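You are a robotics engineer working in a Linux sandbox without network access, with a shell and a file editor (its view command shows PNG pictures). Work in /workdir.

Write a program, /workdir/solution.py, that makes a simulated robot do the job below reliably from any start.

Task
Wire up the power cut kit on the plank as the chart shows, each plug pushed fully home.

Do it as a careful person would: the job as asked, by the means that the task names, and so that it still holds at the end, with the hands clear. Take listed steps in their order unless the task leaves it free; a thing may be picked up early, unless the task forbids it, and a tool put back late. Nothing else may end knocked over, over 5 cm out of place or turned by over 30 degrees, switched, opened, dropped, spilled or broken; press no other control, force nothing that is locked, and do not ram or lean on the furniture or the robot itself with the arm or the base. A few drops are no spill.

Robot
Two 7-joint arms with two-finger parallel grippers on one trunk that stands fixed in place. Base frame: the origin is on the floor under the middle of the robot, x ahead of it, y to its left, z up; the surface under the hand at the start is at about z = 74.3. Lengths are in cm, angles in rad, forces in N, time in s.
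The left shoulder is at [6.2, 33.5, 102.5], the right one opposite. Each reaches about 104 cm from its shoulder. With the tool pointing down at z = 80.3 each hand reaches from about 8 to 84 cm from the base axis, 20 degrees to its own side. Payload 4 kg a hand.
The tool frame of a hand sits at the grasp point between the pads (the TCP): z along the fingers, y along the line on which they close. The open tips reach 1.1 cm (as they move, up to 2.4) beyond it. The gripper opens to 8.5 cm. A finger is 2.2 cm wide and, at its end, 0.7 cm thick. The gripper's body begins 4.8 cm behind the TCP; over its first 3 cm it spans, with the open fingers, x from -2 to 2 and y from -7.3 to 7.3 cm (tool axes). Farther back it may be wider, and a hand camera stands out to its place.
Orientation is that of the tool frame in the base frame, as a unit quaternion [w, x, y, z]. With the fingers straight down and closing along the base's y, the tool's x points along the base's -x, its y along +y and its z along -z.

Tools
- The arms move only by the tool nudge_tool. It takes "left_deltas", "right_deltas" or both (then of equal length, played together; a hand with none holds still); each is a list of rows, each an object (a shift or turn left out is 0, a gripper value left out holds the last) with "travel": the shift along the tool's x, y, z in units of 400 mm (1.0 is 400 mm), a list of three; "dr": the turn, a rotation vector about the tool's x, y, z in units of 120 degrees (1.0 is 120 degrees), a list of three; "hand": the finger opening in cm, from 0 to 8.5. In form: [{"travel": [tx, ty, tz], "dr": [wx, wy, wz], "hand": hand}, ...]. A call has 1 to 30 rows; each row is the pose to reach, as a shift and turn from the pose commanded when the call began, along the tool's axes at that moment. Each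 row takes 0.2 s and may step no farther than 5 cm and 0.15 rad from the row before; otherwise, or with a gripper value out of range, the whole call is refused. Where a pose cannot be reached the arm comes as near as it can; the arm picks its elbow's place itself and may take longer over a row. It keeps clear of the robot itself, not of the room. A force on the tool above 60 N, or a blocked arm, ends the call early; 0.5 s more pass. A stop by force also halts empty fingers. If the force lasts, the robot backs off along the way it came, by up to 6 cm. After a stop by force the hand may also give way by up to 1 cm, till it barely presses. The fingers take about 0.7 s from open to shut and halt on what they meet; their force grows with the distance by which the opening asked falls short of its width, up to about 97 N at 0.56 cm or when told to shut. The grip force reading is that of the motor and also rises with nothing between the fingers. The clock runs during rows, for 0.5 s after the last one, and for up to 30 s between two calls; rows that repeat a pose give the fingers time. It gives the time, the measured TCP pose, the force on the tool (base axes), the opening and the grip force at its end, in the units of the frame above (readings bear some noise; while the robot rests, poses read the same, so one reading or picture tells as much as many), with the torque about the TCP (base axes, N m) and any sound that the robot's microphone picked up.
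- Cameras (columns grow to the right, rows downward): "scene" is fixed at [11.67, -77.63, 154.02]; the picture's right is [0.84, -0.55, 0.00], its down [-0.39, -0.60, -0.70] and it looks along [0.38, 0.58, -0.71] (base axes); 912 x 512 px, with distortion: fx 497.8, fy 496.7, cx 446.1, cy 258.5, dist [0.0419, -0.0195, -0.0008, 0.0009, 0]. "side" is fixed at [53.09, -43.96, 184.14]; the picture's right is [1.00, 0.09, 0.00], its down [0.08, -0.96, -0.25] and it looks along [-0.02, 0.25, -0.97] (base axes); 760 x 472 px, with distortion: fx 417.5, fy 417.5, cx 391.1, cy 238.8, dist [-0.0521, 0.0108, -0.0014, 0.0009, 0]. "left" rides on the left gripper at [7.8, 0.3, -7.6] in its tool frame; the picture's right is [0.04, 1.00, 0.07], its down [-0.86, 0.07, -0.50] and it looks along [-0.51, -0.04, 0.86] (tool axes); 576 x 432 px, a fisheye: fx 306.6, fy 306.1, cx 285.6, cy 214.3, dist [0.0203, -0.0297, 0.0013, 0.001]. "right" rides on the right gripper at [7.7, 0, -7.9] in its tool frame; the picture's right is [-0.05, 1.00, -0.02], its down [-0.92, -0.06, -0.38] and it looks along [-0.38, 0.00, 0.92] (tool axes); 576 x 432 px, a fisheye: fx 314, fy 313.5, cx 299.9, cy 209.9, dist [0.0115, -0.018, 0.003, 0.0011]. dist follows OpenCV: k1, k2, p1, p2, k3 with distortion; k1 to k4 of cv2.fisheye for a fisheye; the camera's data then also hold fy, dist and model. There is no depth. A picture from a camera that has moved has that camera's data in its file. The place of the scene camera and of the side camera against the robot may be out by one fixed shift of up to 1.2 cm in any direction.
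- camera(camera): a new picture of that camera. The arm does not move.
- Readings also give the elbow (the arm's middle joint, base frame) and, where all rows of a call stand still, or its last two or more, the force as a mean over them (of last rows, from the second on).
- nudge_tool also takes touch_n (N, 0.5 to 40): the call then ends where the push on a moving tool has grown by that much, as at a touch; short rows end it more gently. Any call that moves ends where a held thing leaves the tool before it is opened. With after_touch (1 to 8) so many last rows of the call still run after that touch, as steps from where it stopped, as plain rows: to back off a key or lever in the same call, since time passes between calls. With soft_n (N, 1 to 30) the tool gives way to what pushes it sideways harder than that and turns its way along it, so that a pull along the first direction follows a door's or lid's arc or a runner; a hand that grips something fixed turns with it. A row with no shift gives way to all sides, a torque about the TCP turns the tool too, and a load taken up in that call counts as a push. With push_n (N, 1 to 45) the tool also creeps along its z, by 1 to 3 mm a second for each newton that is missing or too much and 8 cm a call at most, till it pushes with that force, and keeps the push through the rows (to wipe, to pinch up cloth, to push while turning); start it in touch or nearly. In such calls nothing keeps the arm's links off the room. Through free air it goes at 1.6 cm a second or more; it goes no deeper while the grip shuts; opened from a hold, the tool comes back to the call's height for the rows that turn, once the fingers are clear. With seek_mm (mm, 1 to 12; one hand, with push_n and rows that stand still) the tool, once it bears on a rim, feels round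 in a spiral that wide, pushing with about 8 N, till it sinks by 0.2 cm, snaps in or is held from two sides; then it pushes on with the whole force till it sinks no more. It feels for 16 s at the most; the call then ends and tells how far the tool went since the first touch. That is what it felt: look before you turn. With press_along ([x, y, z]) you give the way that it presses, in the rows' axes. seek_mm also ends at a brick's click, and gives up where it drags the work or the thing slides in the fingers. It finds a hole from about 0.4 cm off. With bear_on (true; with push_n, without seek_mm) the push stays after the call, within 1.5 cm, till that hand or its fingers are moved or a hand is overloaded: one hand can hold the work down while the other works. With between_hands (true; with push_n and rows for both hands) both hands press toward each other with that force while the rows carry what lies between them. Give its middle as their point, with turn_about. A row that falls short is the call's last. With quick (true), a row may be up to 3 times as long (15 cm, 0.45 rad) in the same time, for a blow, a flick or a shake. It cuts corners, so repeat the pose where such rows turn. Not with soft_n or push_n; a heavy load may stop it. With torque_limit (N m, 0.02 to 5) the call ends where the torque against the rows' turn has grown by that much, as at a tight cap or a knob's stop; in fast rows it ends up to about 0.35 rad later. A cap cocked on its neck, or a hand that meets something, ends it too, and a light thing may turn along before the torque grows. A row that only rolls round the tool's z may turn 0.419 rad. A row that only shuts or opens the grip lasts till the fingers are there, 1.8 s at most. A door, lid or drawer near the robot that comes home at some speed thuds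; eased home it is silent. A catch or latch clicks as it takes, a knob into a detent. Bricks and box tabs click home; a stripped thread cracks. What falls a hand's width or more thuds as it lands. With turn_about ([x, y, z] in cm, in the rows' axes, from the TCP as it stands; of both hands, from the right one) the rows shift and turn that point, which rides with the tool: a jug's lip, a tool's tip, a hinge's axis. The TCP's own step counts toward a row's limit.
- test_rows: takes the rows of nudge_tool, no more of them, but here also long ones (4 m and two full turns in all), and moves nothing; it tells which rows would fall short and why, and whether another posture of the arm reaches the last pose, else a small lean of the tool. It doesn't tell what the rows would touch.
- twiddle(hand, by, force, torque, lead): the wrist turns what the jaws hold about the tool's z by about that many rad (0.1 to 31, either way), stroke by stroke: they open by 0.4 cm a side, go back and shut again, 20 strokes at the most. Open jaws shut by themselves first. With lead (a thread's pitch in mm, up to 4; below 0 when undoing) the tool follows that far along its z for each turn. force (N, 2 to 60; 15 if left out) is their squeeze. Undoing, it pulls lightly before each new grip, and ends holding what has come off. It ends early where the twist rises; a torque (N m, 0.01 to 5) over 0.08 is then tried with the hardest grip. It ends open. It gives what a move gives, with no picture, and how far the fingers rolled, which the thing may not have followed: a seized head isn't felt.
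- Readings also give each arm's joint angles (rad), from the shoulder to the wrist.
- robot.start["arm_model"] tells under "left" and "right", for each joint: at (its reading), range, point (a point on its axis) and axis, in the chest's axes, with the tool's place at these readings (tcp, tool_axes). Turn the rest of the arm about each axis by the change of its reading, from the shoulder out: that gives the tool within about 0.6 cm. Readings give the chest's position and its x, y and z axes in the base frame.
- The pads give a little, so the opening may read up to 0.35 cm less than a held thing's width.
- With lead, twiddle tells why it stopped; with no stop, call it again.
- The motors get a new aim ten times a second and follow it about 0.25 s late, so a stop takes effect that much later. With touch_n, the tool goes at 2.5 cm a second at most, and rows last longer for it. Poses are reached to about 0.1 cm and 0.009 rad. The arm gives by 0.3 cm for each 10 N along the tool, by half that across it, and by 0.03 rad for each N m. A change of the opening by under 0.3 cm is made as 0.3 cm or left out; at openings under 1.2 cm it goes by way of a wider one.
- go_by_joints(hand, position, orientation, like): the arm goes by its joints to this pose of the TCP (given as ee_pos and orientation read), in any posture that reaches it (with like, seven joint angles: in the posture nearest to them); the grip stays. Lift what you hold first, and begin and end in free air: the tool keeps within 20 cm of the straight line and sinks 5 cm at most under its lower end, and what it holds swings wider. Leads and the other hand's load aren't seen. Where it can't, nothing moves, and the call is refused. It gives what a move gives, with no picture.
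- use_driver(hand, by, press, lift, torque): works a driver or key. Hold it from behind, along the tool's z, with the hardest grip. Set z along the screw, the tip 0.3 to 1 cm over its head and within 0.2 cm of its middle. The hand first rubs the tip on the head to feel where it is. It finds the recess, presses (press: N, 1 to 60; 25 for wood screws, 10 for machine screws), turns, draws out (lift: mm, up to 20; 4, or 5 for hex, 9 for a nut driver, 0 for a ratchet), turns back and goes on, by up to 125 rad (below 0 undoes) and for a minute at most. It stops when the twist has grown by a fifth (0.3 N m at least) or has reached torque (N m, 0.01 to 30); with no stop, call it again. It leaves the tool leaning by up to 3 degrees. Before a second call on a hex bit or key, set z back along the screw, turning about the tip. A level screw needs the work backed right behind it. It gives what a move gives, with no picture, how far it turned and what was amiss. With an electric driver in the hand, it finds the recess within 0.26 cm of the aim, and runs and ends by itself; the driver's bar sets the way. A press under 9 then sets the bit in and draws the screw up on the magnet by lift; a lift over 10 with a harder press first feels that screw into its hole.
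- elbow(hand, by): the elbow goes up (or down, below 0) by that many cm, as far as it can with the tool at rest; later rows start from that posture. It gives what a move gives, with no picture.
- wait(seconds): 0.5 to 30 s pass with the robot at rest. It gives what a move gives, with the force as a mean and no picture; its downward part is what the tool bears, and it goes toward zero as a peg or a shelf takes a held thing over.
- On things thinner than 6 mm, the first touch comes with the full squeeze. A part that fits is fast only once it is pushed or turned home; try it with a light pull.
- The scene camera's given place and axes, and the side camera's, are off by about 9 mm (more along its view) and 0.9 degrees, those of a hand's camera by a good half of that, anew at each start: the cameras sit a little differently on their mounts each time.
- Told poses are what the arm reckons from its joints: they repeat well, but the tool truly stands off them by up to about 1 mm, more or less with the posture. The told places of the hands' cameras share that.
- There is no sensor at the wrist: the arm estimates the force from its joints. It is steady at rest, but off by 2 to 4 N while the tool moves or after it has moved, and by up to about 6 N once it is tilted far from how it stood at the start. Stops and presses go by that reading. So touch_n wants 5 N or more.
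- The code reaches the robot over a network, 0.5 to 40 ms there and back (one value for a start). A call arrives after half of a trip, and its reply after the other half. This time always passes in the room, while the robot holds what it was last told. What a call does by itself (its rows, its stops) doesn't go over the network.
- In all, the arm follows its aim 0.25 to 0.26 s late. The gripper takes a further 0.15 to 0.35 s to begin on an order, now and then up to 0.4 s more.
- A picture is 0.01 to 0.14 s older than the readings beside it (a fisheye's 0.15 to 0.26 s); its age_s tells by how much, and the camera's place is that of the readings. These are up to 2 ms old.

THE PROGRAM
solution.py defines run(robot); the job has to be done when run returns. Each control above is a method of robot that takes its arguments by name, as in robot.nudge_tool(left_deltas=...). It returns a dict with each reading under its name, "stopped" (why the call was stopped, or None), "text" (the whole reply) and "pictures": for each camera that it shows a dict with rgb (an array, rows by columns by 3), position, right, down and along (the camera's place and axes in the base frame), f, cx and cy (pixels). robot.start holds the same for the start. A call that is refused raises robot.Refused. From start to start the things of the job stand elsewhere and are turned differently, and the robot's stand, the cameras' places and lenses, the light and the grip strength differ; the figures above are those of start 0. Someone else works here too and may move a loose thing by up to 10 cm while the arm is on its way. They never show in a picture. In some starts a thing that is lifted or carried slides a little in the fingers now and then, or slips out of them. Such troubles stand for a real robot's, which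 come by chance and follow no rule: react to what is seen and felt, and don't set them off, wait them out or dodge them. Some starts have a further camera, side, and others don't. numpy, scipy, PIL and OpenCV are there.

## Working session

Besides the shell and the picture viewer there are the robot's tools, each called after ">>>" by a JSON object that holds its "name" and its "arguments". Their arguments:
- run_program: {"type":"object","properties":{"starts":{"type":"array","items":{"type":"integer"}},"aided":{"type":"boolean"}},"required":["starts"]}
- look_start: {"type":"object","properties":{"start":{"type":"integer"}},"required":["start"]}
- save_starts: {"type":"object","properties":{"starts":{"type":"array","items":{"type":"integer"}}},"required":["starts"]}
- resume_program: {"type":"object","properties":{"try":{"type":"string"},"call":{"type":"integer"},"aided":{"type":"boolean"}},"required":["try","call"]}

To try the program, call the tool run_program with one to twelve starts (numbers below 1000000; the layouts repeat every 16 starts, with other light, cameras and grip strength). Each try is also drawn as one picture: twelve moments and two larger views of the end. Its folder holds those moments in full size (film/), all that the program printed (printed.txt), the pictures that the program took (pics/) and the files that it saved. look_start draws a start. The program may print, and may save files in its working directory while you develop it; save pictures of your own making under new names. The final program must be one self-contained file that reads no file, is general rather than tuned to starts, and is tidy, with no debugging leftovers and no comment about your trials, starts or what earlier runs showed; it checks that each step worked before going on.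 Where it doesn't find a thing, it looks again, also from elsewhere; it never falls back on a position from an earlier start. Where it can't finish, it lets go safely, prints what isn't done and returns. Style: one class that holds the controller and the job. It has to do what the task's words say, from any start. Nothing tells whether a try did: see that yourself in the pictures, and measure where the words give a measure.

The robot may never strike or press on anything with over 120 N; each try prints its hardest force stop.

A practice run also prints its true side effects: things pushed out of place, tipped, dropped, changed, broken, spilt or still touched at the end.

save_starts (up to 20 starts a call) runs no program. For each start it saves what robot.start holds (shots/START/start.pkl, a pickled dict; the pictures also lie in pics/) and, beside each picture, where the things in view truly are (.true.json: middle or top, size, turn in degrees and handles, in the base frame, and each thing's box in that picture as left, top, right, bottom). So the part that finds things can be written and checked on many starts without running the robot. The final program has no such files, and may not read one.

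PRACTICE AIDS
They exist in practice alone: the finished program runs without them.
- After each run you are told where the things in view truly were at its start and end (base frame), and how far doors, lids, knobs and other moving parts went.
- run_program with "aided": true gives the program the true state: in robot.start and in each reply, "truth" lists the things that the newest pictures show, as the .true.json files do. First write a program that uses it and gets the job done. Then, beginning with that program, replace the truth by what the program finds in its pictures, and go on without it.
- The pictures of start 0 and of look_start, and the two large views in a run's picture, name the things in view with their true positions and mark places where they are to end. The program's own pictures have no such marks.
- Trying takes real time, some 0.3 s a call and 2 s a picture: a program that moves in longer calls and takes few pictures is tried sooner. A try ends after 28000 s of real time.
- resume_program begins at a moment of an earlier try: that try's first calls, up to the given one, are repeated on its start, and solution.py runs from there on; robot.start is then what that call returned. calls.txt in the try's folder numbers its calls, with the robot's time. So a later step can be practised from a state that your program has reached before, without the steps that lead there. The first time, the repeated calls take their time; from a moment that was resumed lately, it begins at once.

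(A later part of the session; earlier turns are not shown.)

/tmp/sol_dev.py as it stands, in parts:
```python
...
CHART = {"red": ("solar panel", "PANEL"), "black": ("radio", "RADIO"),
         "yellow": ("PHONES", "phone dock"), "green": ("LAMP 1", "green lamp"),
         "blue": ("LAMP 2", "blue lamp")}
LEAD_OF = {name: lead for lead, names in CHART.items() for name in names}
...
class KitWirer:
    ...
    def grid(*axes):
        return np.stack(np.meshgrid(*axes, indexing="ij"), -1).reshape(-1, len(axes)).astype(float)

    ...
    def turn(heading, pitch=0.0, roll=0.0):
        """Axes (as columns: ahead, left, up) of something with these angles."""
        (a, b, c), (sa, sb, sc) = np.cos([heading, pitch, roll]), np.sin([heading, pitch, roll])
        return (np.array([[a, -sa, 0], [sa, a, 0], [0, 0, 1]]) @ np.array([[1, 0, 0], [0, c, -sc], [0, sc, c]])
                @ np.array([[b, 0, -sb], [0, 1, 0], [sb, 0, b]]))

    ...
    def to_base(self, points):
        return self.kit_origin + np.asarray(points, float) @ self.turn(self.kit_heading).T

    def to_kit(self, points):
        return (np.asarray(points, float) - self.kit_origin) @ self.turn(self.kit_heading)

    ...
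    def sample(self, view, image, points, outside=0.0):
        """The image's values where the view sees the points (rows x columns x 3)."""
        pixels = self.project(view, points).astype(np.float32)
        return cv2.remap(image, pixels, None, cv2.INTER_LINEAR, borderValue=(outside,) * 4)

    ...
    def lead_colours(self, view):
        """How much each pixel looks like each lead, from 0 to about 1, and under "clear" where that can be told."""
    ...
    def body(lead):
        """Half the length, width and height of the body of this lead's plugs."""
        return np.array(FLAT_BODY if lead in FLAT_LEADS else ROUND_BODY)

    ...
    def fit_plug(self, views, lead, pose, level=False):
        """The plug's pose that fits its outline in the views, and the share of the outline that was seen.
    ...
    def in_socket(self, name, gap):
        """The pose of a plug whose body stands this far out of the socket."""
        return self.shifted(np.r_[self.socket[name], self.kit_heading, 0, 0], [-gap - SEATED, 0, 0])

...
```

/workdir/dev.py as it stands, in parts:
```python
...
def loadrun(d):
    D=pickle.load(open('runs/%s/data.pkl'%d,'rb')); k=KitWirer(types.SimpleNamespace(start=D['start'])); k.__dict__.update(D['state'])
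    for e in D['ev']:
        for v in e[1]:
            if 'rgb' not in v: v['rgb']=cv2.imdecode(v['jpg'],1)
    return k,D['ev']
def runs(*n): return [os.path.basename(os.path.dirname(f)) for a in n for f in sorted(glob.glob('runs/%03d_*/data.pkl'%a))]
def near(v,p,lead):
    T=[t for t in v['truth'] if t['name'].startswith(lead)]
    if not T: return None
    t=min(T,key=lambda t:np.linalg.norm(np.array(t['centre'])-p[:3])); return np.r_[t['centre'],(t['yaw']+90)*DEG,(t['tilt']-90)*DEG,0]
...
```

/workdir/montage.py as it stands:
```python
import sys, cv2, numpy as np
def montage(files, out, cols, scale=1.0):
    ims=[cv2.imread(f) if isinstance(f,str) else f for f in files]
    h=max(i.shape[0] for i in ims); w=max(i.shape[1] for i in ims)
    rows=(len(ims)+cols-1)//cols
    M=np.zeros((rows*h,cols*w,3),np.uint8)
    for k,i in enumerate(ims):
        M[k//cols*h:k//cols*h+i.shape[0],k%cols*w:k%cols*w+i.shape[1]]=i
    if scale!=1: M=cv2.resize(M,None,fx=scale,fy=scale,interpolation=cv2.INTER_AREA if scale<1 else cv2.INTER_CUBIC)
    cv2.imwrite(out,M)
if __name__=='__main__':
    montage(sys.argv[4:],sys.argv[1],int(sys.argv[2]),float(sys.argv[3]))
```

```bash
cd /workdir && cat src/30_cam.py src/40_kit.py src/45_sock.py
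```

```text
    # ------------------------------------------------------------------- cameras

    def view_of(self, camera, picture):
        view = dict(picture, camera=camera, told_place=np.array(picture["position"], float))
        view["told_axes"] = Rotation.from_matrix(
            np.column_stack([picture[key] for key in ("right", "down", "along")])).as_matrix()
        if camera in HANDS:
            view.update(hand_pose=self.measured(camera), opening=self.opening(camera))
        return self.corrected(view, self.mount_error.get(camera, np.zeros(6)))

    @staticmethod
    def corrected(view, error):
        """The view with its camera shifted and turned by the error of its mount."""
        return dict(view, place=view["told_place"] + view["told_axes"] @ error[:3],
                    axes=view["told_axes"] @ cv2.Rodrigues(np.array(error[3:]))[0])

    def look(self, camera):
        if camera in HANDS:
            self.settle(camera)
        return self.view_of(camera, self.call("camera", camera=camera)["pictures"][camera])

    @staticmethod
    def project(view, points):
        x, y, z = np.moveaxis((np.asarray(points, float) - view["place"]) @ view["axes"], -1, 0)
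        k = np.r_[view.get("dist", ()), np.zeros(5)]
        radius = np.hypot(x, y) + 1e-9
        angle = np.arctan2(radius, z)
        if view.get("model") == "fisheye":
            s = angle * angle
            gain = angle * (1 + s * (k[0] + s * (k[1] + s * (k[2] + s * k[3])))) / radius
            u, v = x * gain, y * gain
        else:
            x, y = x / np.maximum(z, 1e-3), y / np.maximum(z, 1e-3)
            s = x * x + y * y
            gain = 1 + s * (k[0] + s * (k[1] + s * k[4]))
            u = x * gain + 2 * k[2] * x * y + k[3] * (s + 2 * x * x)
            v = y * gain + 2 * k[3] * x * y + k[2] * (s + 2 * y * y)
        pixels = np.stack([u * view["f"] + view["cx"], v * view.get("fy", view["f"]) + view["cy"]], -1)
        return np.where(angle[..., None] < 1.2, pixels, -1000.0)

    def sample(self, view, image, points, outside=0.0):
        """The image's values where the view sees the points (rows x columns x 3)."""
        pixels = self.project(view, points).astype(np.float32)
        return cv2.remap(image, pixels, None, cv2.INTER_LINEAR, borderValue=(outside,) * 4)

    # ------------------------------------------------------------------- the kit

    def kit_colours(self, view):
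        """Where the view shows the colours of the kit's devices."""
        rgb = cv2.GaussianBlur(view["rgb"], (0, 0), 1).astype(np.float32)
        table = self.grid(np.linspace(42, 58, 15), np.linspace(-35, 35, 40), [self.table])
        table = self.sample(view, rgb, table[None])[0]
        table = table[table.min(1) > 0]
        white = np.median(table if len(table) > 20 else rgb.reshape(-1, 3), 0) + 1
        hue, saturation, value = cv2.split(cv2.cvtColor(rgb / white, cv2.COLOR_RGB2HSV))

        def tinted(middle, width, least):
            return (np.abs((hue - middle + 180) % 360 - 180) < width) & (saturation > least)

        masks = {"green": tinted(135, 40, 0.3), "blue": tinted(220, 35, 0.3),
                 "warm": tinted(12, 45, 0.4) & (value > 0.6), "grey": (saturation < 0.2) & (value > 0.55)}
        return {name: cv2.GaussianBlur(mask.astype(np.float32), (0, 0), 2) for name, mask in masks.items()}

    def find_kit(self, views):
        """Places the kit roughly, by the colours of its devices. Tells whether they match."""
        def box(right, left, depth, height):
            return np.r_[self.grid([0], np.linspace(right, left, 3), [2.5, height - 0.5]),
                         self.grid([depth], [right, left], [height])]

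        parts = [("green", box(-33, -27.8, 1, 8), 1), ("blue", box(-43.5, -38.3, 1, 8), 1),
                 ("warm", box(-11.3, 11.3, 9, 11), 1), ("warm", box(17, 25.6, 4, 11.5), 0.5),
                 ("grey", box(-22.7, -16.4, 1, 7.7), 0.5), ("grey", box(34.4, 40.3, 1, 7.5), 0.5),
                 ("grey", self.grid([-2.5], np.linspace(-45, 45, 12), [0]), 1),
                 ("blue", np.r_[self.grid([3.5], [32, 37.5, 43], [11]), self.grid([8], [32, 37.5, 43], [15])], 0.5)]
        colours = [self.kit_colours(view) for view in views]

        def match(poses):
            cos, sin, total = np.cos(poses[:, 2:]), np.sin(poses[:, 2:]), 0
            for name, points, weight in parts:
                x, y, z = 0.975 * points.T
                placed = np.stack(np.broadcast_arrays(poses[:, :1] + cos * x - sin * y,
                                                      poses[:, 1:2] + sin * x + cos * y, self.table + z), -1)
                for view, masks in zip(views, colours):
                    total = total + weight * self.sample(view, masks[name], placed).mean(1)
            return total / len(views) / sum(part[2] for part in parts)

        poses = self.grid(np.arange(54, 86, 2), np.arange(-40, 41, 2), np.arange(-27, 28, 3) * DEG)
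        best = poses[match(poses).argmax()]
        poses = best + self.grid(np.linspace(-3, 3, 13), np.linspace(-4, 4, 17), np.linspace(-4, 4, 17) * DEG)
        scores = match(poses)
        if scores.max() < 0.4:
            return False
        x, y, self.kit_heading = poses[scores.argmax()]
        self.kit_origin = np.array([x, y, self.table])
        return True

    def socket_marks(self, view, middle, reach):
        """The socket-like marks within reach (along, up) of a place on the devices' fronts.

        Each is (flat or not, match, place on the fronts' plane in the kit frame)."""
        cell = 0.07

        def lattice(width, height):
            return np.meshgrid(*(cell * np.arange(-int(half / cell), int(half / cell) + 1) for half in (width, height)))

        along, up = lattice(reach[0] + 1.3, reach[1] + 0.9)
        points = np.stack([0 * up, along, up], -1) + middle
        value = self.sample(view, view["rgb"].astype(np.float32), self.to_base(points)).max(2)
        value = cv2.GaussianBlur(value, (0, 0), 0.8)
        marks = []
        for flat in (False, True):
            along, up = lattice(1.25 if flat else 0.95, 0.85)
            shape = (np.abs(along) < 0.68) & (np.abs(up) < 0.27) if flat else np.hypot(along, up) < 0.32
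            shape = cv2.GaussianBlur(shape.astype(np.float32), (0, 0), 1.4)
            match = cv2.matchTemplate(value, 1 - shape, cv2.TM_CCOEFF_NORMED)
            peaks = (match > 0.75) & (match == cv2.dilate(match, np.ones((9, 9))))
            for row, column in np.argwhere(peaks[1:-1, 1:-1]) + 1:
                patch = value[row:row + shape.shape[0], column:column + shape.shape[1]]
                if patch[shape > 0.8].mean() > 0.8 * np.median(patch) - 5:
                    continue
                place = points[row + shape.shape[0] // 2, column + shape.shape[1] // 2].copy()
                for axis, (a, b, c) in ((1, match[row, column - 1:column + 2]), (2, match[row - 1:row + 2, column])):
                    place[axis] += cell * (c - a) / (4 * b - 2 * a - 2 * c + 1e-9)
                marks.append((flat, match[row, column], place))
        return [mark for mark in marks
                if not any(other[1] > mark[1] and np.linalg.norm(other[2] - mark[2]) < 0.8 for other in marks)]

    def view_sockets(self, hand, place, along, heading):
        """Adds a view of the sockets to those of the kit."""
        for view in self.look_from(hand, place, (-2, along, 4), heading):
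            view["marks"] = [(flat, self.project(view, self.to_base(mark)))
                             for flat, match, mark in self.socket_marks(view, [0, along, SOCKET_HEIGHT], (22, 6)) if match > 0.88]
            self.kit_views.append(view)

    def fit_sockets(self):
        """Fits the kit's place and size and the hand cameras' mounts to the sockets in its views."""
        along = np.array(list(SOCKETS.values()))
        on_battery = np.array([name.isupper() for name in SOCKETS])
        flats = np.array([LEAD_OF[name] in FLAT_LEADS for name in SOCKETS])
        marks = [(index, *mark) for index, view in enumerate(self.kit_views) for mark in view["marks"]]
        if len(marks) < 15:
            return False
        seen_in, seen_flat, pixels = map(np.array, zip(*marks))

        def sockets(state):
            places = np.c_[0 * along, along * np.where(on_battery, state[4], 1), 0 * along] + state[17:].reshape(-1, 3)
            return state[:3] + places @ self.turn(state[3]).T

        def mounts(state):
            return dict(zip(HANDS, state[5:17].reshape(2, 6)))

        def misses(state):
            places, errors = sockets(state), mounts(state)
            shown = np.array([self.project(self.corrected(view, errors[view["camera"]]), places) for view in self.kit_views])
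            return shown[seen_in] - pixels[:, None]

        def gaps(state):
            return np.linalg.norm(misses(state), axis=2) + 1e3 * (seen_flat[:, None] != flats)

        start = np.r_[self.kit_origin + SOCKET_HEIGHT * UP, self.kit_heading, 0.99, np.zeros(12 + 3 * len(along))]
        trials = start + np.pad(self.grid(np.arange(-3, 4), np.arange(-6, 7), [-1, 0, 1]), ((0, 0), (0, len(start) - 3)))
        state = min(trials, key=lambda trial: np.minimum(gaps(trial).min(1), 30).sum())
        slack = np.r_[9, 9, 9, 1, 0.1, ([0.5] * 3 + [0.02] * 3) * 2, np.where(on_battery[:, None], 0.03, [0.08, 0.25, 0.05]).ravel()]
        for limit in (30, 12, 5, 2.5):
            nearest, kept = gaps(state).argmin(1), np.flatnonzero(gaps(state).min(1) < limit)
            state = least_squares(lambda s: np.r_[misses(s)[kept, nearest[kept]].ravel(), 0.5 * (s - start) / slack],
                                  state, loss="soft_l1", f_scale=limit / 4, x_scale=slack, max_nfev=15).x
        if len(kept) < 0.7 * len(marks) or len(set(nearest[kept])) < 7:
            return False
        self.table, self.kit_heading = state[2] - SOCKET_HEIGHT * state[4], state[3]
        self.kit_origin = np.r_[state[:2], self.table]
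        self.mount_error = mounts(state)
        self.socket = dict(zip(SOCKETS, sockets(state)))
        self.sightings = dict(zip(SOCKETS, np.bincount(nearest[kept], minlength=len(SOCKETS))))
        return True

    def measure_kit(self):
        """Views the sockets with both hands' cameras, turned many ways, and fits the kit to them."""
        for hand, side in zip(HANDS, (1, -1)):
            for distance, along, heading in ((16, 30, 120), (16, 8, 80), (9, 2, 0), (9, 17, 0), (9, 33, 0),
                                             (16, 31, -70), (16, 12, -130)):
                self.view_sockets(hand, (-distance, side * along, 22), side * along, side * heading * DEG)
        return self.fit_sockets()

    def sight_socket(self, name):
        """Looks for a socket that has hardly been seen yet. Tells whether it has been seen."""
        along = self.to_kit(self.socket[name])[1]
        for aside in (-6, 6, 0):
            if self.sightings[name] < 3:
                self.view_sockets(self.nearest_hands(self.socket[name])[0], (-12, along + aside, 20), along, 0)
                self.fit_sockets()
        return self.sightings[name] > 0

    def locate_kit(self):
        views = [self.view_of(camera, picture) for camera, picture in self.robot.start["pictures"].items()]
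        for hand in HANDS:
            if not self.straighten(hand, self.rest_pose(hand)):
                self.park(hand)
        for inward in (10, 22, 30):
            if self.find_kit(views) and self.measure_kit():
                return True
            for hand in HANDS:
                pose = self.rest_pose(hand)
                self.move(hand, *self.over_the_top(hand, pose + [6, -inward * np.sign(pose[1]), 4, 0, 20 * DEG, 0]))
            views = [self.look(view["camera"]) for view in views]
        return self.find_kit(views) and self.measure_kit()
```

```bash
cd /workdir && cat src/50_leads.py src/60_plan.py; cat src/exp_tip.py; cat dev.py ed.py t24.py
```

```text
    # ------------------------------------------------------------- seeing the leads

    def hand_mask(self, view):
        """Where the hand's own fingers, or the lens's rim, hide the room."""
        rows, columns = np.indices(view["rgb"].shape[:2])
        mask = (np.hypot(columns - view["cx"], rows - view["cy"]) > 0.93 * view["f"]).astype(np.uint8)
        pose, half = view["hand_pose"], view["opening"] / 2
        tip = self.finger_reach(view["opening"])
        for side in (-1, 1):
            for x, inner, outer, back, front in ((1.2, half - 0.05, half + 0.9, 4, -0.1), (1.6, half, half + 2.6, 6, 1.6),
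                                                 (2.1, 0, half + 3.6, 8, 3.6)):
                box = self.grid([-x, x], side * np.linspace(inner, outer, 4), [tip - back, tip - front])
                pixels = self.project(view, pose[:3] + box @ self.tool_axes(pose).T)
                cv2.fillConvexPoly(mask, cv2.convexHull(pixels[pixels[:, 0] > -999].round().astype(np.int32)), 1)
        return mask > 0

    @staticmethod
    def finger_reach(opening):
        """How far the fingertips reach beyond the TCP."""
        return FINGER_REACH - 1.3 * (opening / WIDE_OPEN) ** 2.8

    def table_mask(self, view):
        """Where the view shows the table in front of the plank."""
        mask = np.zeros(view["rgb"].shape[:2], np.uint8)
        tile = self.grid([0, 1], [0, 1], [0]) * [(PLANK_FRONT - TABLE_FRONT) / 7, 5, 0]
        corners = self.grid(TABLE_FRONT + tile[-1, 0] * np.arange(7), np.arange(-TABLE_SIDE, TABLE_SIDE, 5), [0])
        for pixels in self.project(view, self.to_base(corners[:, None] + tile)):
            if pixels.min() > -999:
                cv2.fillConvexPoly(mask, cv2.convexHull(pixels.round().astype(np.int32)), 1)
        return mask > 0

    def against_table(self, view):
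        """The picture's colours as multiples of the bare table's colour nearby."""
        rgb = cv2.GaussianBlur(view["rgb"].astype(np.float32), (0, 0), 0.6) + 1
        table = self.table_mask(view) & ~self.hand_mask(view)
        white = np.median(rgb[table] if table.any() else rgb.reshape(-1, 3), 0)
        ratio = rgb / white
        for least in (0.55, 0.85):
            bare = (table & (ratio.min(2) > least) & (ratio.min(2) > 0.85 * ratio.max(2))).astype(np.float32)
            ratio = rgb * (cv2.blur(bare, (71, 71))[..., None] + 0.01) / (cv2.blur(rgb * bare[..., None], (71, 71)) + 0.01 * white)
        return ratio

    def lead_colours(self, view):
        """How much each pixel looks like each lead, from 0 to about 1, and under "clear" where that can be told."""
        if "leads" not in view:
            hue, saturation, value = cv2.split(cv2.cvtColor(self.against_table(view), cv2.COLOR_RGB2HSV))
            leads = {lead: np.clip((saturation * value - 0.06) / strength, 0, 1) * (np.abs(self.wrap((hue - tint) * DEG)) < width * DEG)
                     for lead, (tint, width, strength) in LEAD_TINTS.items()}
            leads["black"] = np.clip(np.log(0.8 / value) / 0.7, 0, 1.5) * np.clip((0.4 - saturation) / 0.12, 0, 1)
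            leads["clear"] = (self.table_mask(view) & ~self.hand_mask(view)).astype(np.float32)
            view["leads"] = leads
        return view["leads"]

    def map_leads(self, views, height=0.6):
        """Top views of the table, one for each lead, with rows along the kit's x and columns along its y."""
        x, y = np.meshgrid(np.arange(TABLE_FRONT - 3, 2, CELL), np.arange(-TABLE_SIDE, TABLE_SIDE, CELL), indexing="ij")
        points = self.to_base(np.stack([x, y, 0 * x + height], -1))
        sums, total = dict.fromkeys(CHART, 0), 1e-4
        for view in views:
            colours = self.lead_colours(view)
            seen = self.sample(view, np.dstack([colours[name] for name in (*CHART, "clear")]), points)
            weight = seen[..., -1] * (30 / np.linalg.norm(points - view["place"], axis=2)) ** 6
            total = total + weight
            for index, lead in enumerate(CHART):
                sums[lead] = sums[lead] + weight * np.minimum(seen[..., index], 1)
        return {lead: (sums[lead] / total).astype(np.float32) for lead in CHART}

    def on_map(self, chart, points):
        """The top view's values under the points (rows x columns x 3)."""
        cells = (self.to_kit(points)[..., 1::-1] - [-TABLE_SIDE, TABLE_FRONT - 3]) / CELL
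        return cv2.remap(chart, cells.astype(np.float32), None, cv2.INTER_LINEAR)

    def best_matches(self, chart, zones, least, apart):
        """Where a pattern of weighted zones fits the top view: (match, x, y, heading), the best first."""
        x, y = np.meshgrid(*[CELL * np.arange(-25, 26)] * 2, indexing="ij")
        headings, matches = np.arange(-180, 180, 7.5) * DEG, []
        for heading in headings:
            ahead, aside = x * np.cos(heading) + y * np.sin(heading), np.abs(y * np.cos(heading) - x * np.sin(heading))
            pattern = 0
            for back, front, inner, outer, weight in zones:
                inside = np.minimum(np.minimum(ahead - back, front - ahead), np.minimum(aside - inner, outer - aside))
                zone = np.clip(inside / CELL + 0.5, 0, 1)
                pattern = pattern + weight * zone / zone.sum()
            matches.append(cv2.filter2D(chart, -1, pattern.astype(np.float32), borderType=cv2.BORDER_CONSTANT))
        match, heading, found = np.max(matches, 0), headings[np.argmax(matches, 0)], []
        while match.max() > least and len(found) < 30:
            row, column = np.unravel_index(match.argmax(), match.shape)
            place = self.to_base([TABLE_FRONT - 3 + row * CELL, -TABLE_SIDE + column * CELL, 0])
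            found.append((float(match.max()), *place[:2], heading[row, column] + self.kit_heading))
            cv2.circle(match, (int(column), int(row)), int(apart / CELL), 0, -1)
        return found

    def find_plugs(self, chart, lead):
        """The poses of this lead's ends on its top view, each with its match: about 1 for a plug, less for a bare cable."""
        length, width, height = self.body(lead)
        beyond = 2.5 if lead == "black" else length + 0.35
        zones = [(0.1 - length, length - 0.1, -1, width - 0.05, 0.6), (0.1 - length, length - 0.1, 0.3, width - 0.05, 0.5),
                 (-3.0, -1.5, -1, 0.2, 0.3), (-2.6, -1.6, 0.5, width + 0.3, -0.25),
                 (-length, length, width + 0.3, width + 0.6, -0.3), (beyond, beyond + 1, -1, 0.4, -0.45)]
        plugs = []
        for match, x, y, heading in self.best_matches(chart, zones, 0.3, 1.0):
            pose = np.array([x, y, self.table + height, heading, 0, 0])
            if not any((np.abs((pose - other)[:3] @ self.turn(other[3])) < [2.6, 1.6 * width, 1]).all() for _, other in plugs):
                plugs.append((match, pose))
        return plugs

    def trace(self, chart, plug):
        """Poses along the cable behind a plug on its top view, 1 cm apart, each heading toward the plug."""
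        poses, bends = [np.r_[plug[:3] - 2 * self.turn(plug[3])[:, 0], plug[3], 0, 0]], np.linspace(-0.8, 0.8, 21)
        while len(poses) < 40:
            headings = poses[-1][3] + bends
            ways = np.c_[np.cos(headings), np.sin(headings), 0 * bends]
            colour = self.on_map(chart, poses[-1][:3] - np.linspace(0.5, 2, 9)[:, None, None] * ways).mean(0)
            best = np.argmax(colour * (1 - 0.6 * bends ** 2))
            if colour[best] < 0.15:
                break
            poses.append(np.r_[poses[-1][:3] - ways[best], headings[best], 0, 0])
        return [self.at_height(pose, CABLE / 2) for pose in poses]

    def occupied(self, views, points, leads):
        """How surely one of the leads is at each point (rows x columns x 3): all views must show it there."""
        seen = [np.full(points.shape[:2], np.nan)]
        for view in views:
            colours = self.lead_colours(view)
            shown = np.where(colours["clear"] > 0, np.max([colours[lead] for lead in leads], 0), np.float32("nan"))
            seen.append(self.sample(view, shown, points, np.nan))
        return np.nan_to_num(np.fmin.reduce(seen))

    @staticmethod
    def body(lead):
        """Half the length, width and height of the body of this lead's plugs."""
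        return np.array(FLAT_BODY if lead in FLAT_LEADS else ROUND_BODY)

    def width(self, lead, plug):
        """The width of the plug's body as it lies."""
        return 2 * np.abs(self.turn(0, 0, plug[5])[1]) @ self.body(lead)

    def resting(self, lead, plug):
        """The plug's pose with its body down on the table."""
        return self.at_height(plug, np.abs(self.plug_axes(plug)[2]) @ self.body(lead))

    def body_edges(self, view, lead, pose, reach):
        """Points on the outline of the plug's body, their outward ways in the view, and the edges seen there."""
        half, axes = self.body(lead), self.plug_axes(pose)
        corners = (self.grid(*[[-1, 1]] * 3)[:, None] * (half - 0.11 * (1 - np.eye(3)))).reshape(-1, 3)
        pixels = self.project(view, pose[:3] + corners @ axes.T)
        ring = cv2.convexHull(pixels.astype(np.float32), returnPoints=False).ravel()
        ring = np.r_[ring, ring[0]]
        sides = np.diff(pixels[ring], axis=0)
        run = np.r_[0, np.cumsum(np.linalg.norm(sides, axis=1) + 1e-6)]
        stops = (np.arange(OUTLINE) + 0.5) / OUTLINE * run[-1]
        points = np.column_stack([np.interp(stops, run, corners[ring, axis]) for axis in range(3)])
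        outward = (sides[:, ::-1] * [1, -1] / np.diff(run)[:, None])[np.searchsorted(run, stops) - 1]

        sight = (view["place"] - pose[:3]) @ axes
        depth = np.linspace(-1.5, 1.5, 13)
        ahead, aside, up = np.moveaxis(points[:, None] + depth[:, None] * sight / np.linalg.norm(sight), -1, 0)
        boot = (ahead < 0.2 - half[0]) & (np.hypot(aside, up) < 0.45)
        tip = (ahead > half[0] - 0.2) & (np.abs(aside) < half[1] - 0.2) & (np.abs(up) < 0.33) & (depth > 0)

        steps = np.arange(-reach - 1, reach + 1.1, 0.25)
        lines = self.project(view, pose[:3] + points @ axes.T)[:, None] + steps[:, None] * outward[:, None]
        colour, clear = (cv2.remap(self.lead_colours(view)[name], lines.astype(np.float32), None, cv2.INTER_CUBIC)
                         for name in (lead, "clear"))
        drop = (colour[:, :-8] - colour[:, 8:]) * (colour[:, :-8] > 0.5)
        best = (drop * (1 - 0.3 * (steps[4:-4] / reach) ** 2)).argmax(1)
        each = np.arange(OUTLINE)
        wanted = ~(boot | tip).any(1) & (clear[:, 0] > 0.5)
        found = wanted & (drop[each, best] > 0.2) & (best > 0) & (best < drop.shape[1] - 1)
        return points[found], outward[found], lines[each, best + 4][found], wanted.sum()

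    def fit_plug(self, views, lead, pose, level=False):
        """The plug's pose that fits its outline in the views, and the share of the outline that was seen.

        With level, the plug keeps the height, pitch and roll of the pose."""
        start = state = np.r_[pose, 1.0, 0.4]  # then the plug's size, and how far edges bleed outward in pixels
        slack = np.array([1, 1, 0.5, 0.5, 0.2, 0.3, 0.02, 0.2]) * np.where([0, 0, level, 0, level, level, 0, 0], 0.01, 1)
        corners = self.grid(*[[-1, 1]] * 3) * self.body(lead)

        def misses(trial):
            axes = self.plug_axes(trial) * trial[6]
            return trial[7] + np.concatenate([((self.project(view, trial[:3] + points @ axes.T) - edges) * outward).sum(1)
                                              for view, (points, outward, edges, _) in zip(views, outlines)])

        def residuals(trial):
            sunk = self.table - trial[2] - corners @ self.plug_axes(trial)[2]
            return np.r_[misses(trial), (trial - start) / slack, np.tile(np.maximum(8 * sunk, 0), 8)]

        for reach in (8, 6, 4, 3, 3):
            outlines = [self.body_edges(view, lead, state[:6], reach) for view in views]
            state = least_squares(residuals, state, loss="cauchy", f_scale=reach / 3, x_scale=slack, max_nfev=6).x
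        return state[:6], np.exp(-misses(state) ** 2 / 2).sum() / max(sum(outline[3] for outline in outlines), OUTLINE / 2)

    def measure_plug(self, views, lead, guess):
        """The plug's pose as the views show it near the guess, or None. It may lie flat, tilted or on an edge."""
        lying = self.resting(lead, np.r_[guess[:4], 0, 0])
        ahead = np.r_[self.turn(guess[3])[:, 0], 0, 0, 0]
        fits = [self.fit_plug(views, lead, lying + shift * ahead, level=True) for shift in (-0.4, 0.4)]
        lying = max(fits, key=lambda fit: fit[1])[0]

        tilted, share = self.fit_plug(views, lead, lying)
        tilted[5] = 0
        lift = tilted[2] - self.resting(lead, tilted)[2]
        if abs(tilted[4]) > 3.5 * DEG or lift > 0.3:
            fits.append((tilted if lift > 0.2 else self.resting(lead, tilted), share - 0.02))

        roll = (90 if lead in FLAT_LEADS else 45) * DEG
        on_edge, share = self.fit_plug(views, lead, self.resting(lead, np.r_[lying[:5], roll]))
        if abs(on_edge[5] - roll) < 25 * DEG:
            fits.append((np.r_[on_edge[:5], roll], share - 0.09))

        plug, share = max(fits, key=lambda fit: fit[1])
        beyond = np.outer([1, -1], np.linspace(1.6, 2.8, 5))[..., None] * self.plug_axes(plug)[:, 0]
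        cable_ahead, cable_behind = self.occupied(views, plug[:3] + beyond, [lead]).mean(1)
        if cable_ahead > cable_behind + 0.2:
            plug[3:5] = plug[3] + np.pi, -plug[4]
        return plug if share > 0.45 else None

    # ------------------------------------------------------------------ planning

    def survey(self, distance, stations):
        """Maps the leads on the table anew, from this far before the kit and these places to either side."""
        self.views = []
        for hand in sorted(HANDS, key=lambda hand: -self.apart(self.aim[hand], self.rest_pose(hand))):
            for along in np.array(stations) * (1 if hand == "left" else -1):
                self.views += self.look_from(hand, (-distance, along, 36), (-14, along, 0), 0, 0.8, -0.8)
        self.charts = self.map_leads(self.views)

    def tried(self, lead, pose, radius):
        """How often the lead has been taken near there without getting plugged in."""
        return sum(self.apart(pose, place) < radius for place in self.setbacks[lead])

    def loose_ends(self, lead):
        """The ends of the lead that are still to be plugged in: (match, pose, name of its socket)."""
        names = [name for name in CHART[lead] if name not in self.plugged]
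        taken = [self.socket[name] for name in CHART[lead] if name in self.plugged]
        ends = []
        for match, pose in self.find_plugs(self.charts[lead], lead) if names else ():
            if match < PLUG_MATCH:
                over_the_edge = self.to_kit(pose[:3] + 3 * self.turn(pose[3])[:, 0])[0] < TABLE_FRONT
                match = min(match + 0.3 * over_the_edge, PLUG_MATCH - 0.01) - 0.3 * self.tried(lead, pose, 3)
                match -= sum(self.apart(pose, place) < 8 for place in taken)
            ends.append((match, pose))
        ends = sorted(ends, key=lambda end: -end[0])[:len(names)]
        # The end from which the cable bends to the left belongs in the left socket, or the lead would loop.
        ends.sort(key=lambda end: end[1][3] - self.trace(self.charts[lead], end[1])[:30][-1][3])
        return [(*end, name) for end, name in zip(ends, names)]

    def crowding(self, views, pose, opening, width):
        """How surely the fingers would meet a lead on their way down and in to a thing of that width.

        The black lead is left to touch, because contact shadows look just like it."""
        blur = 0.035 * min((np.linalg.norm(view["place"] - pose[:3]) for view in views), default=0)
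        points = self.fingertips(pose, opening + 0.2, width + blur) + np.outer([0.15, 0.6], UP)[:, None]
        return np.sort(self.occupied(views, points, LEAD_TINTS).ravel())[-6:].mean()

    def carry_way(self, start, goal):
        """A way for a held lead: up, to a lane before the kit, along it while turning, and down."""
        ends = [self.at_height(pose, CARRY_HEIGHT) for pose in (start, goal)]
        for lane in min(self.to_kit(goal[:3])[0], -10) - np.array([0, 4, 8]):
            way = [ends[0], *(self.shifted(end, [lane - self.to_kit(end[:3])[0], 0, 0]) for end in ends), ends[1]]
            if self.free_way(way[1:3], 3):
                break
        return way + [goal]

    def at_socket(self, name, tip, place=(-STANDOFF, 0, 0)):
        """The hand pose that brings the held plug's tip (in the tool frame) to this place from the socket's mouth."""
        pose = np.r_[self.socket[name], self.kit_heading, LEAN + NOSE_UP, 0]
        pose[:3] -= self.tool_axes(pose) @ tip
        return self.shifted(pose, place)

    def plug_grasp(self, hand, plug, opening):
        """The hand pose that takes the plug for plugging it in."""
        pose = np.r_[plug[:3] + self.turn(*plug[3:5]) @ GRASP_OFFSET, plug[3], LEAN + plug[4], 0]
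        return self.unwound(hand, self.off_table(pose, opening))

    def tip_in_hand(self, pose, plug):
        return (plug[:3] + TIP_LENGTH * self.turn(*plug[3:5])[:, 0] - pose[:3]) @ self.tool_axes(pose) * [1, 0, 1]

    def plan_plugging(self, views, plug, name):
        """The hand and the opening with which the plug can be taken as it lies and plugged in, or None."""
        width = self.width(LEAD_OF[name], plug)
        for hand in self.nearest_hands(self.socket[name]):
            grasp = self.plug_grasp(hand, plug, width)
            way = [grasp, *self.carry_way(grasp, self.at_socket(name, self.tip_in_hand(grasp, plug)))]
            if self.clearance(grasp, width + 1) > 0.3 and all(self.posture(hand, pose) is not None for pose in way):
                for opening in (width + 1.0, width + 0.5):
                    if self.crowding(views, grasp, opening, width) < CROWDED:
                        return hand, opening
        return None

    def free_spot(self, name, thing, length):
        """The pose in which to lay down the plug, or the cable this length behind it, so that the plug lies free."""
        lead = LEAD_OF[name]
        heading = self.wrap(thing[3] - self.kit_heading, 0.7 if name == CHART[lead][0] else -0.7)
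        swing = np.clip(heading, -1.2, 1.2) - heading
        spots = self.to_base(self.grid(np.arange(-22, -10), np.arange(-45, 46), [thing[2] - self.table]))
        plugs = spots + length * self.turn(thing[3] + swing)[:, 0]
        bare = np.max([self.charts[other] - 0.3 * (other == "black") for other in CHART], 0) < 0.3
        room = self.on_map(CELL * cv2.distanceTransform(bare.astype(np.uint8), cv2.DIST_L2, 5), plugs[None])[0]
        backward = np.maximum((thing[:3] - spots) @ self.turn(thing[3])[:, 0], 0)
        merit = (np.minimum(room, 4.5) - 0.1 * self.apart(spots, thing) - 0.15 * backward
                 - 0.04 * self.apart(plugs, self.socket[name]) - 0.02 * (self.to_kit(plugs)[:, 0] + 15) ** 2)
        for other in self.plugged.keys() & CHART[lead]:
            merit -= np.maximum(self.apart(spots, self.socket[other]) + length - LEAD_REACH, 0)
        return np.r_[spots[merit.argmax()], thing[3] + swing, 0, 0]

    def holds(self, views, plug, lead, whole):
        """Where a lead's end can be pinched, the best first: (pose, length to the plug, opening, gap to the table).

        That is the plug's body if it was seen whole, alone or with what lies beside it, and its cable."""
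        holds = []
        if whole:
            width = self.width(lead, plug)
            holds += [(0, plug, 0, width, 0.1), (1, plug, 0, width, 0.5)]
            holds += [(5, plug + np.r_[aside * self.turn(plug[3])[:, 1], 0, 0, 0], 0, width + 2, 0.1) for aside in (-0.9, 0.9)]
        for length, pose in enumerate(self.trace(self.charts[lead], plug)[1:16], 3):
            near = self.grid([0], np.linspace(-0.5, 0.5, 9), np.arange(0, 2.5, 0.2)) @ self.turn(pose[3]).T
            if self.occupied(views, pose[:3] + near[None], [lead]).max() > 0.25:
                holds.append((0.5 * length, pose, length, 0.7, -0.05))

        def cost(hold):
            least, thing, _, width, gap = hold
            upright = np.r_[thing[:2], self.table + gap + FINGER_REACH, thing[3], 0, 0]
            return least + 10 * self.crowding(views, upright, width + 0.9, width) + 3 * self.tried(lead, thing, 0.8)

        return [(thing, length, width + 0.9, gap) for _, thing, length, width, gap in sorted(holds, key=cost)]

    def plan_shift(self, views, plug, name, whole):
        """How to move an awkward end of a lead: the hand, the grasp, the opening and where to let go; or None."""
        for thing, length, opening, gap in self.holds(views, plug, LEAD_OF[name], whole):
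            spot = self.free_spot(name, thing, length)
            swing = spot[3] - thing[3]
            slants = np.array([0, 9] if length else [0, 9, 18, 27]) * DEG
            for slant, hand, back in product(slants, self.nearest_hands(thing), (0, np.pi)):
                heading = thing[3] + back - self.kit_heading
                grasp = np.r_[thing[:2], self.table, thing[3] + back, slant * np.cos(heading), -slant * np.sin(heading)]
                grasp[:3] -= (FINGER_REACH - 0.2) * self.tool_axes(grasp)[:, 2]
                grasp = self.unwound(hand, self.off_table(grasp, opening, min(gap, 0) if slant else gap))
                goal = np.r_[spot[:3] + self.turn(swing) @ (grasp - thing)[:3] + 0.3 * UP, grasp[3] + swing, grasp[4:]]
                if self.reachable(hand, grasp, opening) and self.reachable(hand, goal, opening):
                    self.setbacks[LEAD_OF[name]].append(thing)
                    return hand, grasp, opening, goal
        return None

    def next_end(self):
        """The loose end that is best dealt with next: (match, pose, name of its socket), or None."""
        ends = [end for lead in CHART for end in self.loose_ends(lead)]

        def cost(end):
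            match, pose, name = end
            lead, out = LEAD_OF[name], -self.to_kit(pose[:3])[0]
            left, right = (SOCKETS[other] for other in CHART[lead])
            others = [self.to_kit(place[:3]) for _, place, other in ends if LEAD_OF[other] != lead]
            would_bury = sum(np.clip((x + 22) / 10, 0, 1.5) for x, y, _ in others if right - 3 < y < left + 3)
            awkward = match < PLUG_MATCH or self.plan_plugging(self.views, pose, name) is None
            at_risk = not 9 < out < 23
            begun = any(other in self.plugged for other in CHART[lead])
            hidden = any(self.sightings[other] == 0 for other in CHART[lead])
            return (2 * would_bury + awkward + 0.03 * out - 1.5 * at_risk - 8 * begun + 4 * hidden
                    + 0.8 * self.tried(lead, pose, 1.5) + max(len(self.setbacks[lead]) - 4, 0))

        return min(ends, key=cost, default=None)
def wire_up(k):
    lead='yellow'; n='PHONES'; h=k.nearest_hands(k.to_base([-15,-10,0]))[0]
    for i in range(5):
        k.survey(12,(12,36)); k.work_on(*[e for e in k.loose_ends(lead) if e[2]==n][0])
        if k.plugged: break
    def see(tag):
        k.survey(12,(12,36)); m,e,nm=k.loose_ends(lead)[0]; V=k.close_views(e,nm); p=k.measure_plug(V,lead,e)
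        k.S.append(' %s>%s'%(tag,'none' if p is None else 'EDGE' if p[5]>1 else 'flat')); return e if p is None else p
    def take(p):
        g=k.unwound(h,k.off_table(np.r_[p[:4],0,0],2.6)); k.travel(h,k.shifted(g,4*UP),2.6); k.settle(h); k.take(h,g)
    def pose(x,y,z,hd,roll): return np.r_[k.to_base([x,y,z]),k.kit_heading+hd*DEG,0,roll*DEG]
    def down(x,y,hd,r):
        k.move(h,pose(x,y,9,hd,r),k.off_table(pose(x,y,0,hd,r),2,.8),step=2,touch_n=10); k.let_go(h)
    def stretch(hd,r):
        k.move(h,k.at_height(k.aim[h],10),pose(-16,-12,10,hd,0),pose(-20,-20,10,hd,r),step=2,touch_n=12)
        k.move(h,pose(-29,-32,10,hd,r),step=.25,touch_n=6); k.S.append(' taut%.0f/%.0fN'%(k.apart(k.aim[h],k.socket[n]),np.linalg.norm(k.force(h))))
        k.move(h,pose(-18,-14,10,hd,r),step=2,touch_n=14)
    p=see('start')
    for variants in (('tip','over','over-','str'),('tip-','str','str-')):
        for i in range(2):
            if p[5]>1: break
            take(p); stretch(40,80*(1-2*i)); down(-17,-12,40,45*(1-2*i)); p=see('kink')
        for v in variants:
            if p[5]<1: break
            take(p); s=-1 if v[-1]=='-' else 1
            if v[:3]=='str': stretch(-120,45*s); down(-18,-14,-120,45*s)
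            else:
                k.move(h,k.at_height(k.aim[h],10),pose(-16,-12,11,20,0),pose(-16,-12,11,20,(85 if v[0]=='o' else 45)*s),step=2,touch_n=14); down(-16,-12,20,45*s)
            p=see(v)
Dev.wire_up=wire_up
import pickle, glob, numpy as np, cv2, types, os
from montage import montage
np.set_printoptions(precision=2,suppress=True,linewidth=200)
src=''.join(open(f).read() for f in sorted(glob.glob('src/[0-9]*.py')))
open('/tmp/sol_dev.py','w').write(src)
exec(compile(src,'/tmp/sol_dev.py','exec'))
def datas():
    return {int(d.split('start')[1].split('/')[0]):d for d in sorted(glob.glob('runs/00[78]_start*/data.pkl'))}
def load(s):
    D=pickle.load(open(datas()[s],'rb'))
    k=KitWirer(types.SimpleNamespace(start=D['robot']))
    k.kit_origin,k.kit_heading=D['kit']
    return k,D
def bgr(v): return np.ascontiguousarray(v['rgb'][...,::-1])
SLACK=.1
ALL=(0,17,2,19,4,21,6,23,8,25,10,27,12,29,14,31)
def loadfit(s):
    k,D=load(s); f='/tmp/fit%d.pkl'%s
    if not os.path.exists(f):
        k.fit_sockets(D['cal']); k.table=np.median([t['foot_top_z'][0] for t in D['truth'] if t['name'].endswith('plug')]); k.kit_origin[2]=k.table
        pickle.dump({a:getattr(k,a) for a in ('scale','kit_heading','table','kit_origin','mount_error','socket') if hasattr(k,a)},open(f,'wb'))
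    k.__dict__.update(pickle.load(open(f,'rb')))
    c=lambda v:k.corrected(v,k.mount_error[v['camera']])
    D['survey']=[c(v) for v in D['survey']]; D['cal']=[c(v) for v in D['cal']]; D['close']=[(t,[c(v) for v in vs]) for t,vs in D['close']]
    return k,D
def loadrun(d):
    D=pickle.load(open('runs/%s/data.pkl'%d,'rb')); k=KitWirer(types.SimpleNamespace(start=D['start'])); k.__dict__.update(D['state'])
    for e in D['ev']:
        for v in e[1]:
            if 'rgb' not in v: v['rgb']=cv2.imdecode(v['jpg'],1)
    return k,D['ev']
def runs(*n): return [os.path.basename(os.path.dirname(f)) for a in n for f in sorted(glob.glob('runs/%03d_*/data.pkl'%a))]
def near(v,p,lead):
    T=[t for t in v['truth'] if t['name'].startswith(lead)]
    if not T: return None
    t=min(T,key=lambda t:np.linalg.norm(np.array(t['centre'])-p[:3])); return np.r_[t['centre'],(t['yaw']+90)*DEG,(t['tilt']-90)*DEG,0]
def kp(k,p): return np.r_[k.to_kit(p[:3]),(p[3]-k.kit_heading)/DEG,p[4:]/DEG]
def ortho(k,V,c=.14,U=(62,-62)):
    x=np.arange(6,-36,-c); u=np.arange(U[0],U[1],-c)
    P=k.to_base(np.stack(np.broadcast_arrays(x[:,None],u[None],.5),-1)); best=np.zeros(P.shape[:2]); out=np.zeros(P.shape,np.uint8)
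    for v in V:
        im=k.sample(v,bgr(v),P); d=1/np.linalg.norm(P-v['place'],axis=2)*k.sample(v,(~k.hand_mask(v)).astype(np.float32),P)
        out[d>best]=im[d>best]; best=np.maximum(best,d)
    return out
def crop(k,v,p,r=50,z=2):
    c=k.project(v,p[:3]); im=cv2.resize(cv2.getRectSubPix(bgr(v),(2*r,2*r),tuple(map(float,c))),None,fx=z,fy=z,interpolation=cv2.INTER_CUBIC)
    return im,lambda P:((k.project(v,P)-c+r)*z).astype(int)
def sub(f,a,b,n=1):
    f='/workdir/src/'+f; s=open(f).read(); assert a in s,(f,a); open(f,'w').write(s.replace(a,b) if n==0 else s.replace(a,b,n))
def redo(f,name,new):
    "replace a method"
    import re
    f='/workdir/src/'+f; s=open(f).read(); m=re.search(r'(    @staticmethod\n)?    def %s\(.*?\n(?=\n    (def|@|#)|\n*\Z|\n\ndef )'%name,s,re.S); assert m,name
    open(f,'w').write(s[:m.start()]+new+s[m.end()+(0 if new else 1):])
from dev import *
import sys
ims=[]
for d in ('015_start10','015_start1'):
    k,ev=loadrun(d)
    for e in ev:
        if e[0]=='seat' and LEAD_OF[e[2]]=='black' and e[3] is not None and len(ims)<32:
            for v in e[1]:
                im,f=crop(k,v,k.in_socket(e[2],0),70,1.2); cv2.putText(im,'%s %.2f'%(e[2],e[3]),(2,15),0,.5,(0,255,255),1); ims.append(im)
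                w=dict(v,rgb=np.dstack([np.clip(k.lead_colours(v)['black']*170,0,255)]*2+[k.lead_colours(v)['clear']*120]).astype(np.uint8)); ims.append(crop(k,w,k.in_socket(e[2],0),70,1.2)[0])
    ims=ims[:16] if d[-1]=='0' else ims
montage(ims,'v/a.png',8)
```

```bash
cd /workdir && cat src/[0-9]*.py src/devrun.py > solution.py && python3 t24.py && ls runs | tail -30 && grep -h SEAT runs/015_*/log.txt | grep -i radio
```

```text
013_start6
014_start0
014_start14
014_start19
014_start27
014_start29
014_start31
014_start6
014_start8
015_start1
015_start10
015_start12
015_start2
015_start21
015_start23
015_start25
015_start4
016_start4
017_start23
018_start4
019_start23
020_start4
021_start4
022_start4
023_start1
024_start1
025_start1
025_start12
025_start25
025_start4
SEAT radio ev 0.00 None [-12.87  -8.4   -4.28]
SEAT RADIO ev 0.00 None [-12.89  11.13  -4.29]
SEAT RADIO ev 0.84 0.24 [-1.41 -0.05  0.02]
SEAT radio ev 0.00 None [-8.69 -0.23 -4.17]
SEAT radio ev 0.88 0.26 [-1.34 -0.06 -0.07]
SEAT radio ev 0.00 None [ -8.66 -24.08  -4.2 ]
SEAT RADIO ev 0.00 None [-8.74 -4.45 -4.22]
SEAT radio ev 0.96 0.55 [-1.16  0.04 -0.2 ]
SEAT radio ev 1.04 0.25 [-1.25  0.15 -0.1 ]
SEAT RADIO ev 0.79 -0.11 [-2.55 -0.3  -4.22]
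SEAT radio ev 1.08 0.07 [-1.18 -0.05 -0.1 ]
SEAT RADIO ev 0.79 0.67 [-2.55 -0.3  -4.22]
SEAT RADIO ev 0.72 -0.17 [-2.55 -0.3  -4.22]
SEAT radio ev 1.00 0.15 [-1.18 -0.06 -0.09]
SEAT RADIO ev 0.74 0.04 [-2.55 -0.3  -4.21]
SEAT radio ev 1.05 -0.09 [-1.18 -0.06 -0.09]
SEAT RADIO ev 0.68 0.07 [-2.55 -0.3  -4.21]
SEAT radio ev 0.00 None [-13.29  -2.01  -4.15]
SEAT RADIO ev 0.00 None [-19.86   9.41  -4.16]
SEAT RADIO ev 0.64 0.24 [-1.18 -0.07 -0.12]
SEAT radio ev 0.68 0.1 [-1.19 -0.08 -0.21]
SEAT radio ev 0.00 None [-24.27  -7.13  -4.27]
SEAT RADIO ev 0.00 None [-24.32  12.43  -4.26]
SEAT radio ev 0.00 None [-21.84  -2.79  -4.2 ]
SEAT RADIO ev 0.00 None [-21.9   16.81  -4.21]
SEAT RADIO ev 0.84 0.14 [-1.31 -0.05 -0.11]
SEAT radio ev 0.77 0.03 [-1.22 -0.04 -0.11]
SEAT radio ev 0.00 None [-21.23  -2.22  -4.26]
SEAT RADIO ev 0.00 None [-21.3   17.34  -4.26]
SEAT radio ev 1.17 -0.11 [-1.13  0.03 -0.11]
SEAT RADIO ev 1.10 -0.24 [-1.12 -0.03 -0.21]
SEAT radio ev 0.00 None [-22.86  -4.58  -4.05]
SEAT RADIO ev 0.00 None [-25.07  10.38  -4.15]
SEAT RADIO ev 0.80 0.02 [-1.21 -0.11 -0.05]
SEAT radio ev 0.00 None [-4.71 -6.84 -3.95]
SEAT RADIO ev 0.91 0.08 [-1.22 -0.01 -0.05]
SEAT radio ev 0.00 None [-4.92 -6.77 -3.95]
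SEAT RADIO ev 0.85 0.1 [-1.22 -0.01 -0.05]
SEAT radio ev 0.93 0.02 [-1.15 -0.12 -0.05]
SEAT radio ev 0.92 0.02 [-1.16 -0.12 -0.04]
SEAT RADIO ev 0.72 -0.1 [-1.23 -0.01 -0.04]
SEAT radio ev 0.00 None [-22.12  -6.15  -4.16]
SEAT RADIO ev 0.00 None [-22.14  13.37  -4.17]
SEAT RADIO ev 0.93 0.28 [-1.29 -0.05 -0.02]
SEAT radio ev 1.04 0.2 [-1.3  -0.06 -0.02]
```

View /workdir/v/a.png

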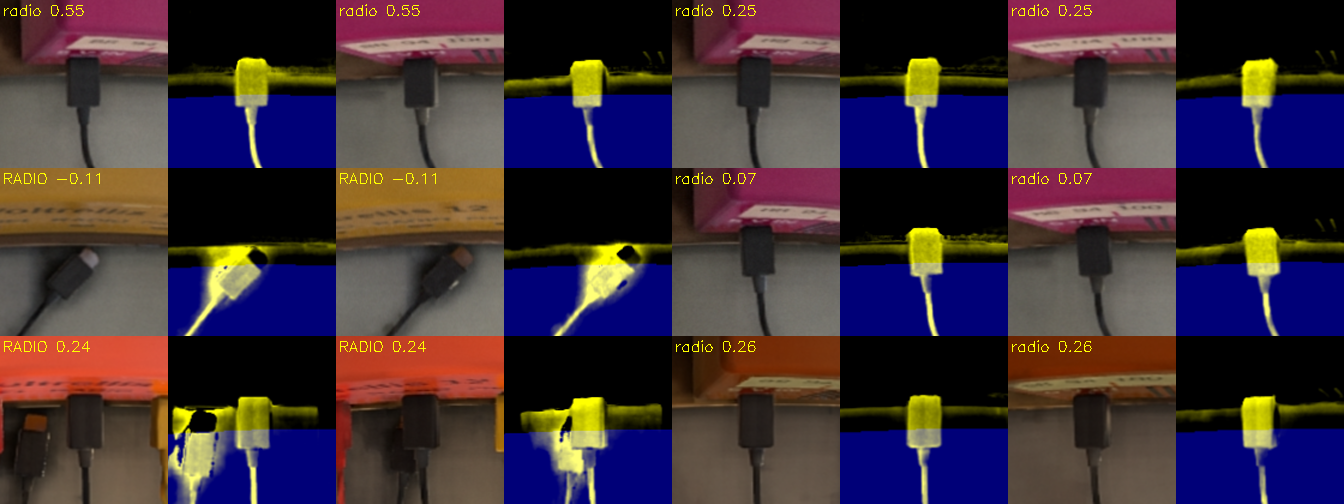

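```bash
cd /workdir && cat > t25.py <<'E'
from dev import *
import sys
rows=[]
for d in runs(15,25):
    k,ev=loadrun(d)
    for e in ev:
        if e[0]!='seat' or len(e[1])<2: continue
        V=e[1]; n=e[2]; lead=LEAD_OF[n]; t=near(V[0],k.socket[n],lead)
        if t is None: continue
        tt=(t[:3]-k.socket[n])@k.turn(k.kit_heading)
        if abs(tt[0])>4 or abs(tt[1])>3: continue
        _,y,z=k.to_kit(k.socket[n])
        patch=k.to_base(k.grid(np.linspace(-2.3,-1.3,5),y+k.body(lead)[1]*np.linspace(-.7,.7,5),[z]))
        c=np.min([k.sample(v,k.lead_colours(v)[lead],patch[None]) for v in V],0).ravel()
        fits=[k.fit_plug(V,lead,k.in_socket(n,g),level=True) for g in (0,.25,.6)]
        gs=[(k.in_socket(n,0)-p)[:3]@k.turn(k.kit_heading)[:,0] for p,s in fits]
        rows.append((lead,-tt[0]-1.27,gs[1],gs[0],gs[[0,2][fits[2][1]>fits[0][1]]],tt[2]))
        if lead=='black' or tt[2]<-1 or np.percentile(c,25)<.6 or tt[0]<-1.5: print(d,n,tt,'mean %.2f p25 %.2f'%(c.mean(),np.percentile(c,25)),np.array(gs),np.array([s for p,s in fits]))
for lead in CHART:
    a=np.array([r[1:] for r in rows if r[0]==lead and r[-1]>-1]); print(lead,len(a),'err mean',(a[:,1:4]-a[:,:1]).mean(0),'sd',(a[:,1:4]-a[:,:1]).std(0),'max',a[a[:,0]<.2][:,:4].max(0))
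E
python3 t25.py
```

```text
Traceback (most recent call last):
  File "/workdir/t25.py", line 17, in <module>
    rows.append((lead,-tt[0]-1.27,gs[1],gs[0],gs[[0,2][fits[2][1]>fits[0][1]]],tt[2]))
                                                 ~~~~~^^^^^^^^^^^^^^^^^^^^^^^
TypeError: list indices must be integers or slices, not numpy.bool
```

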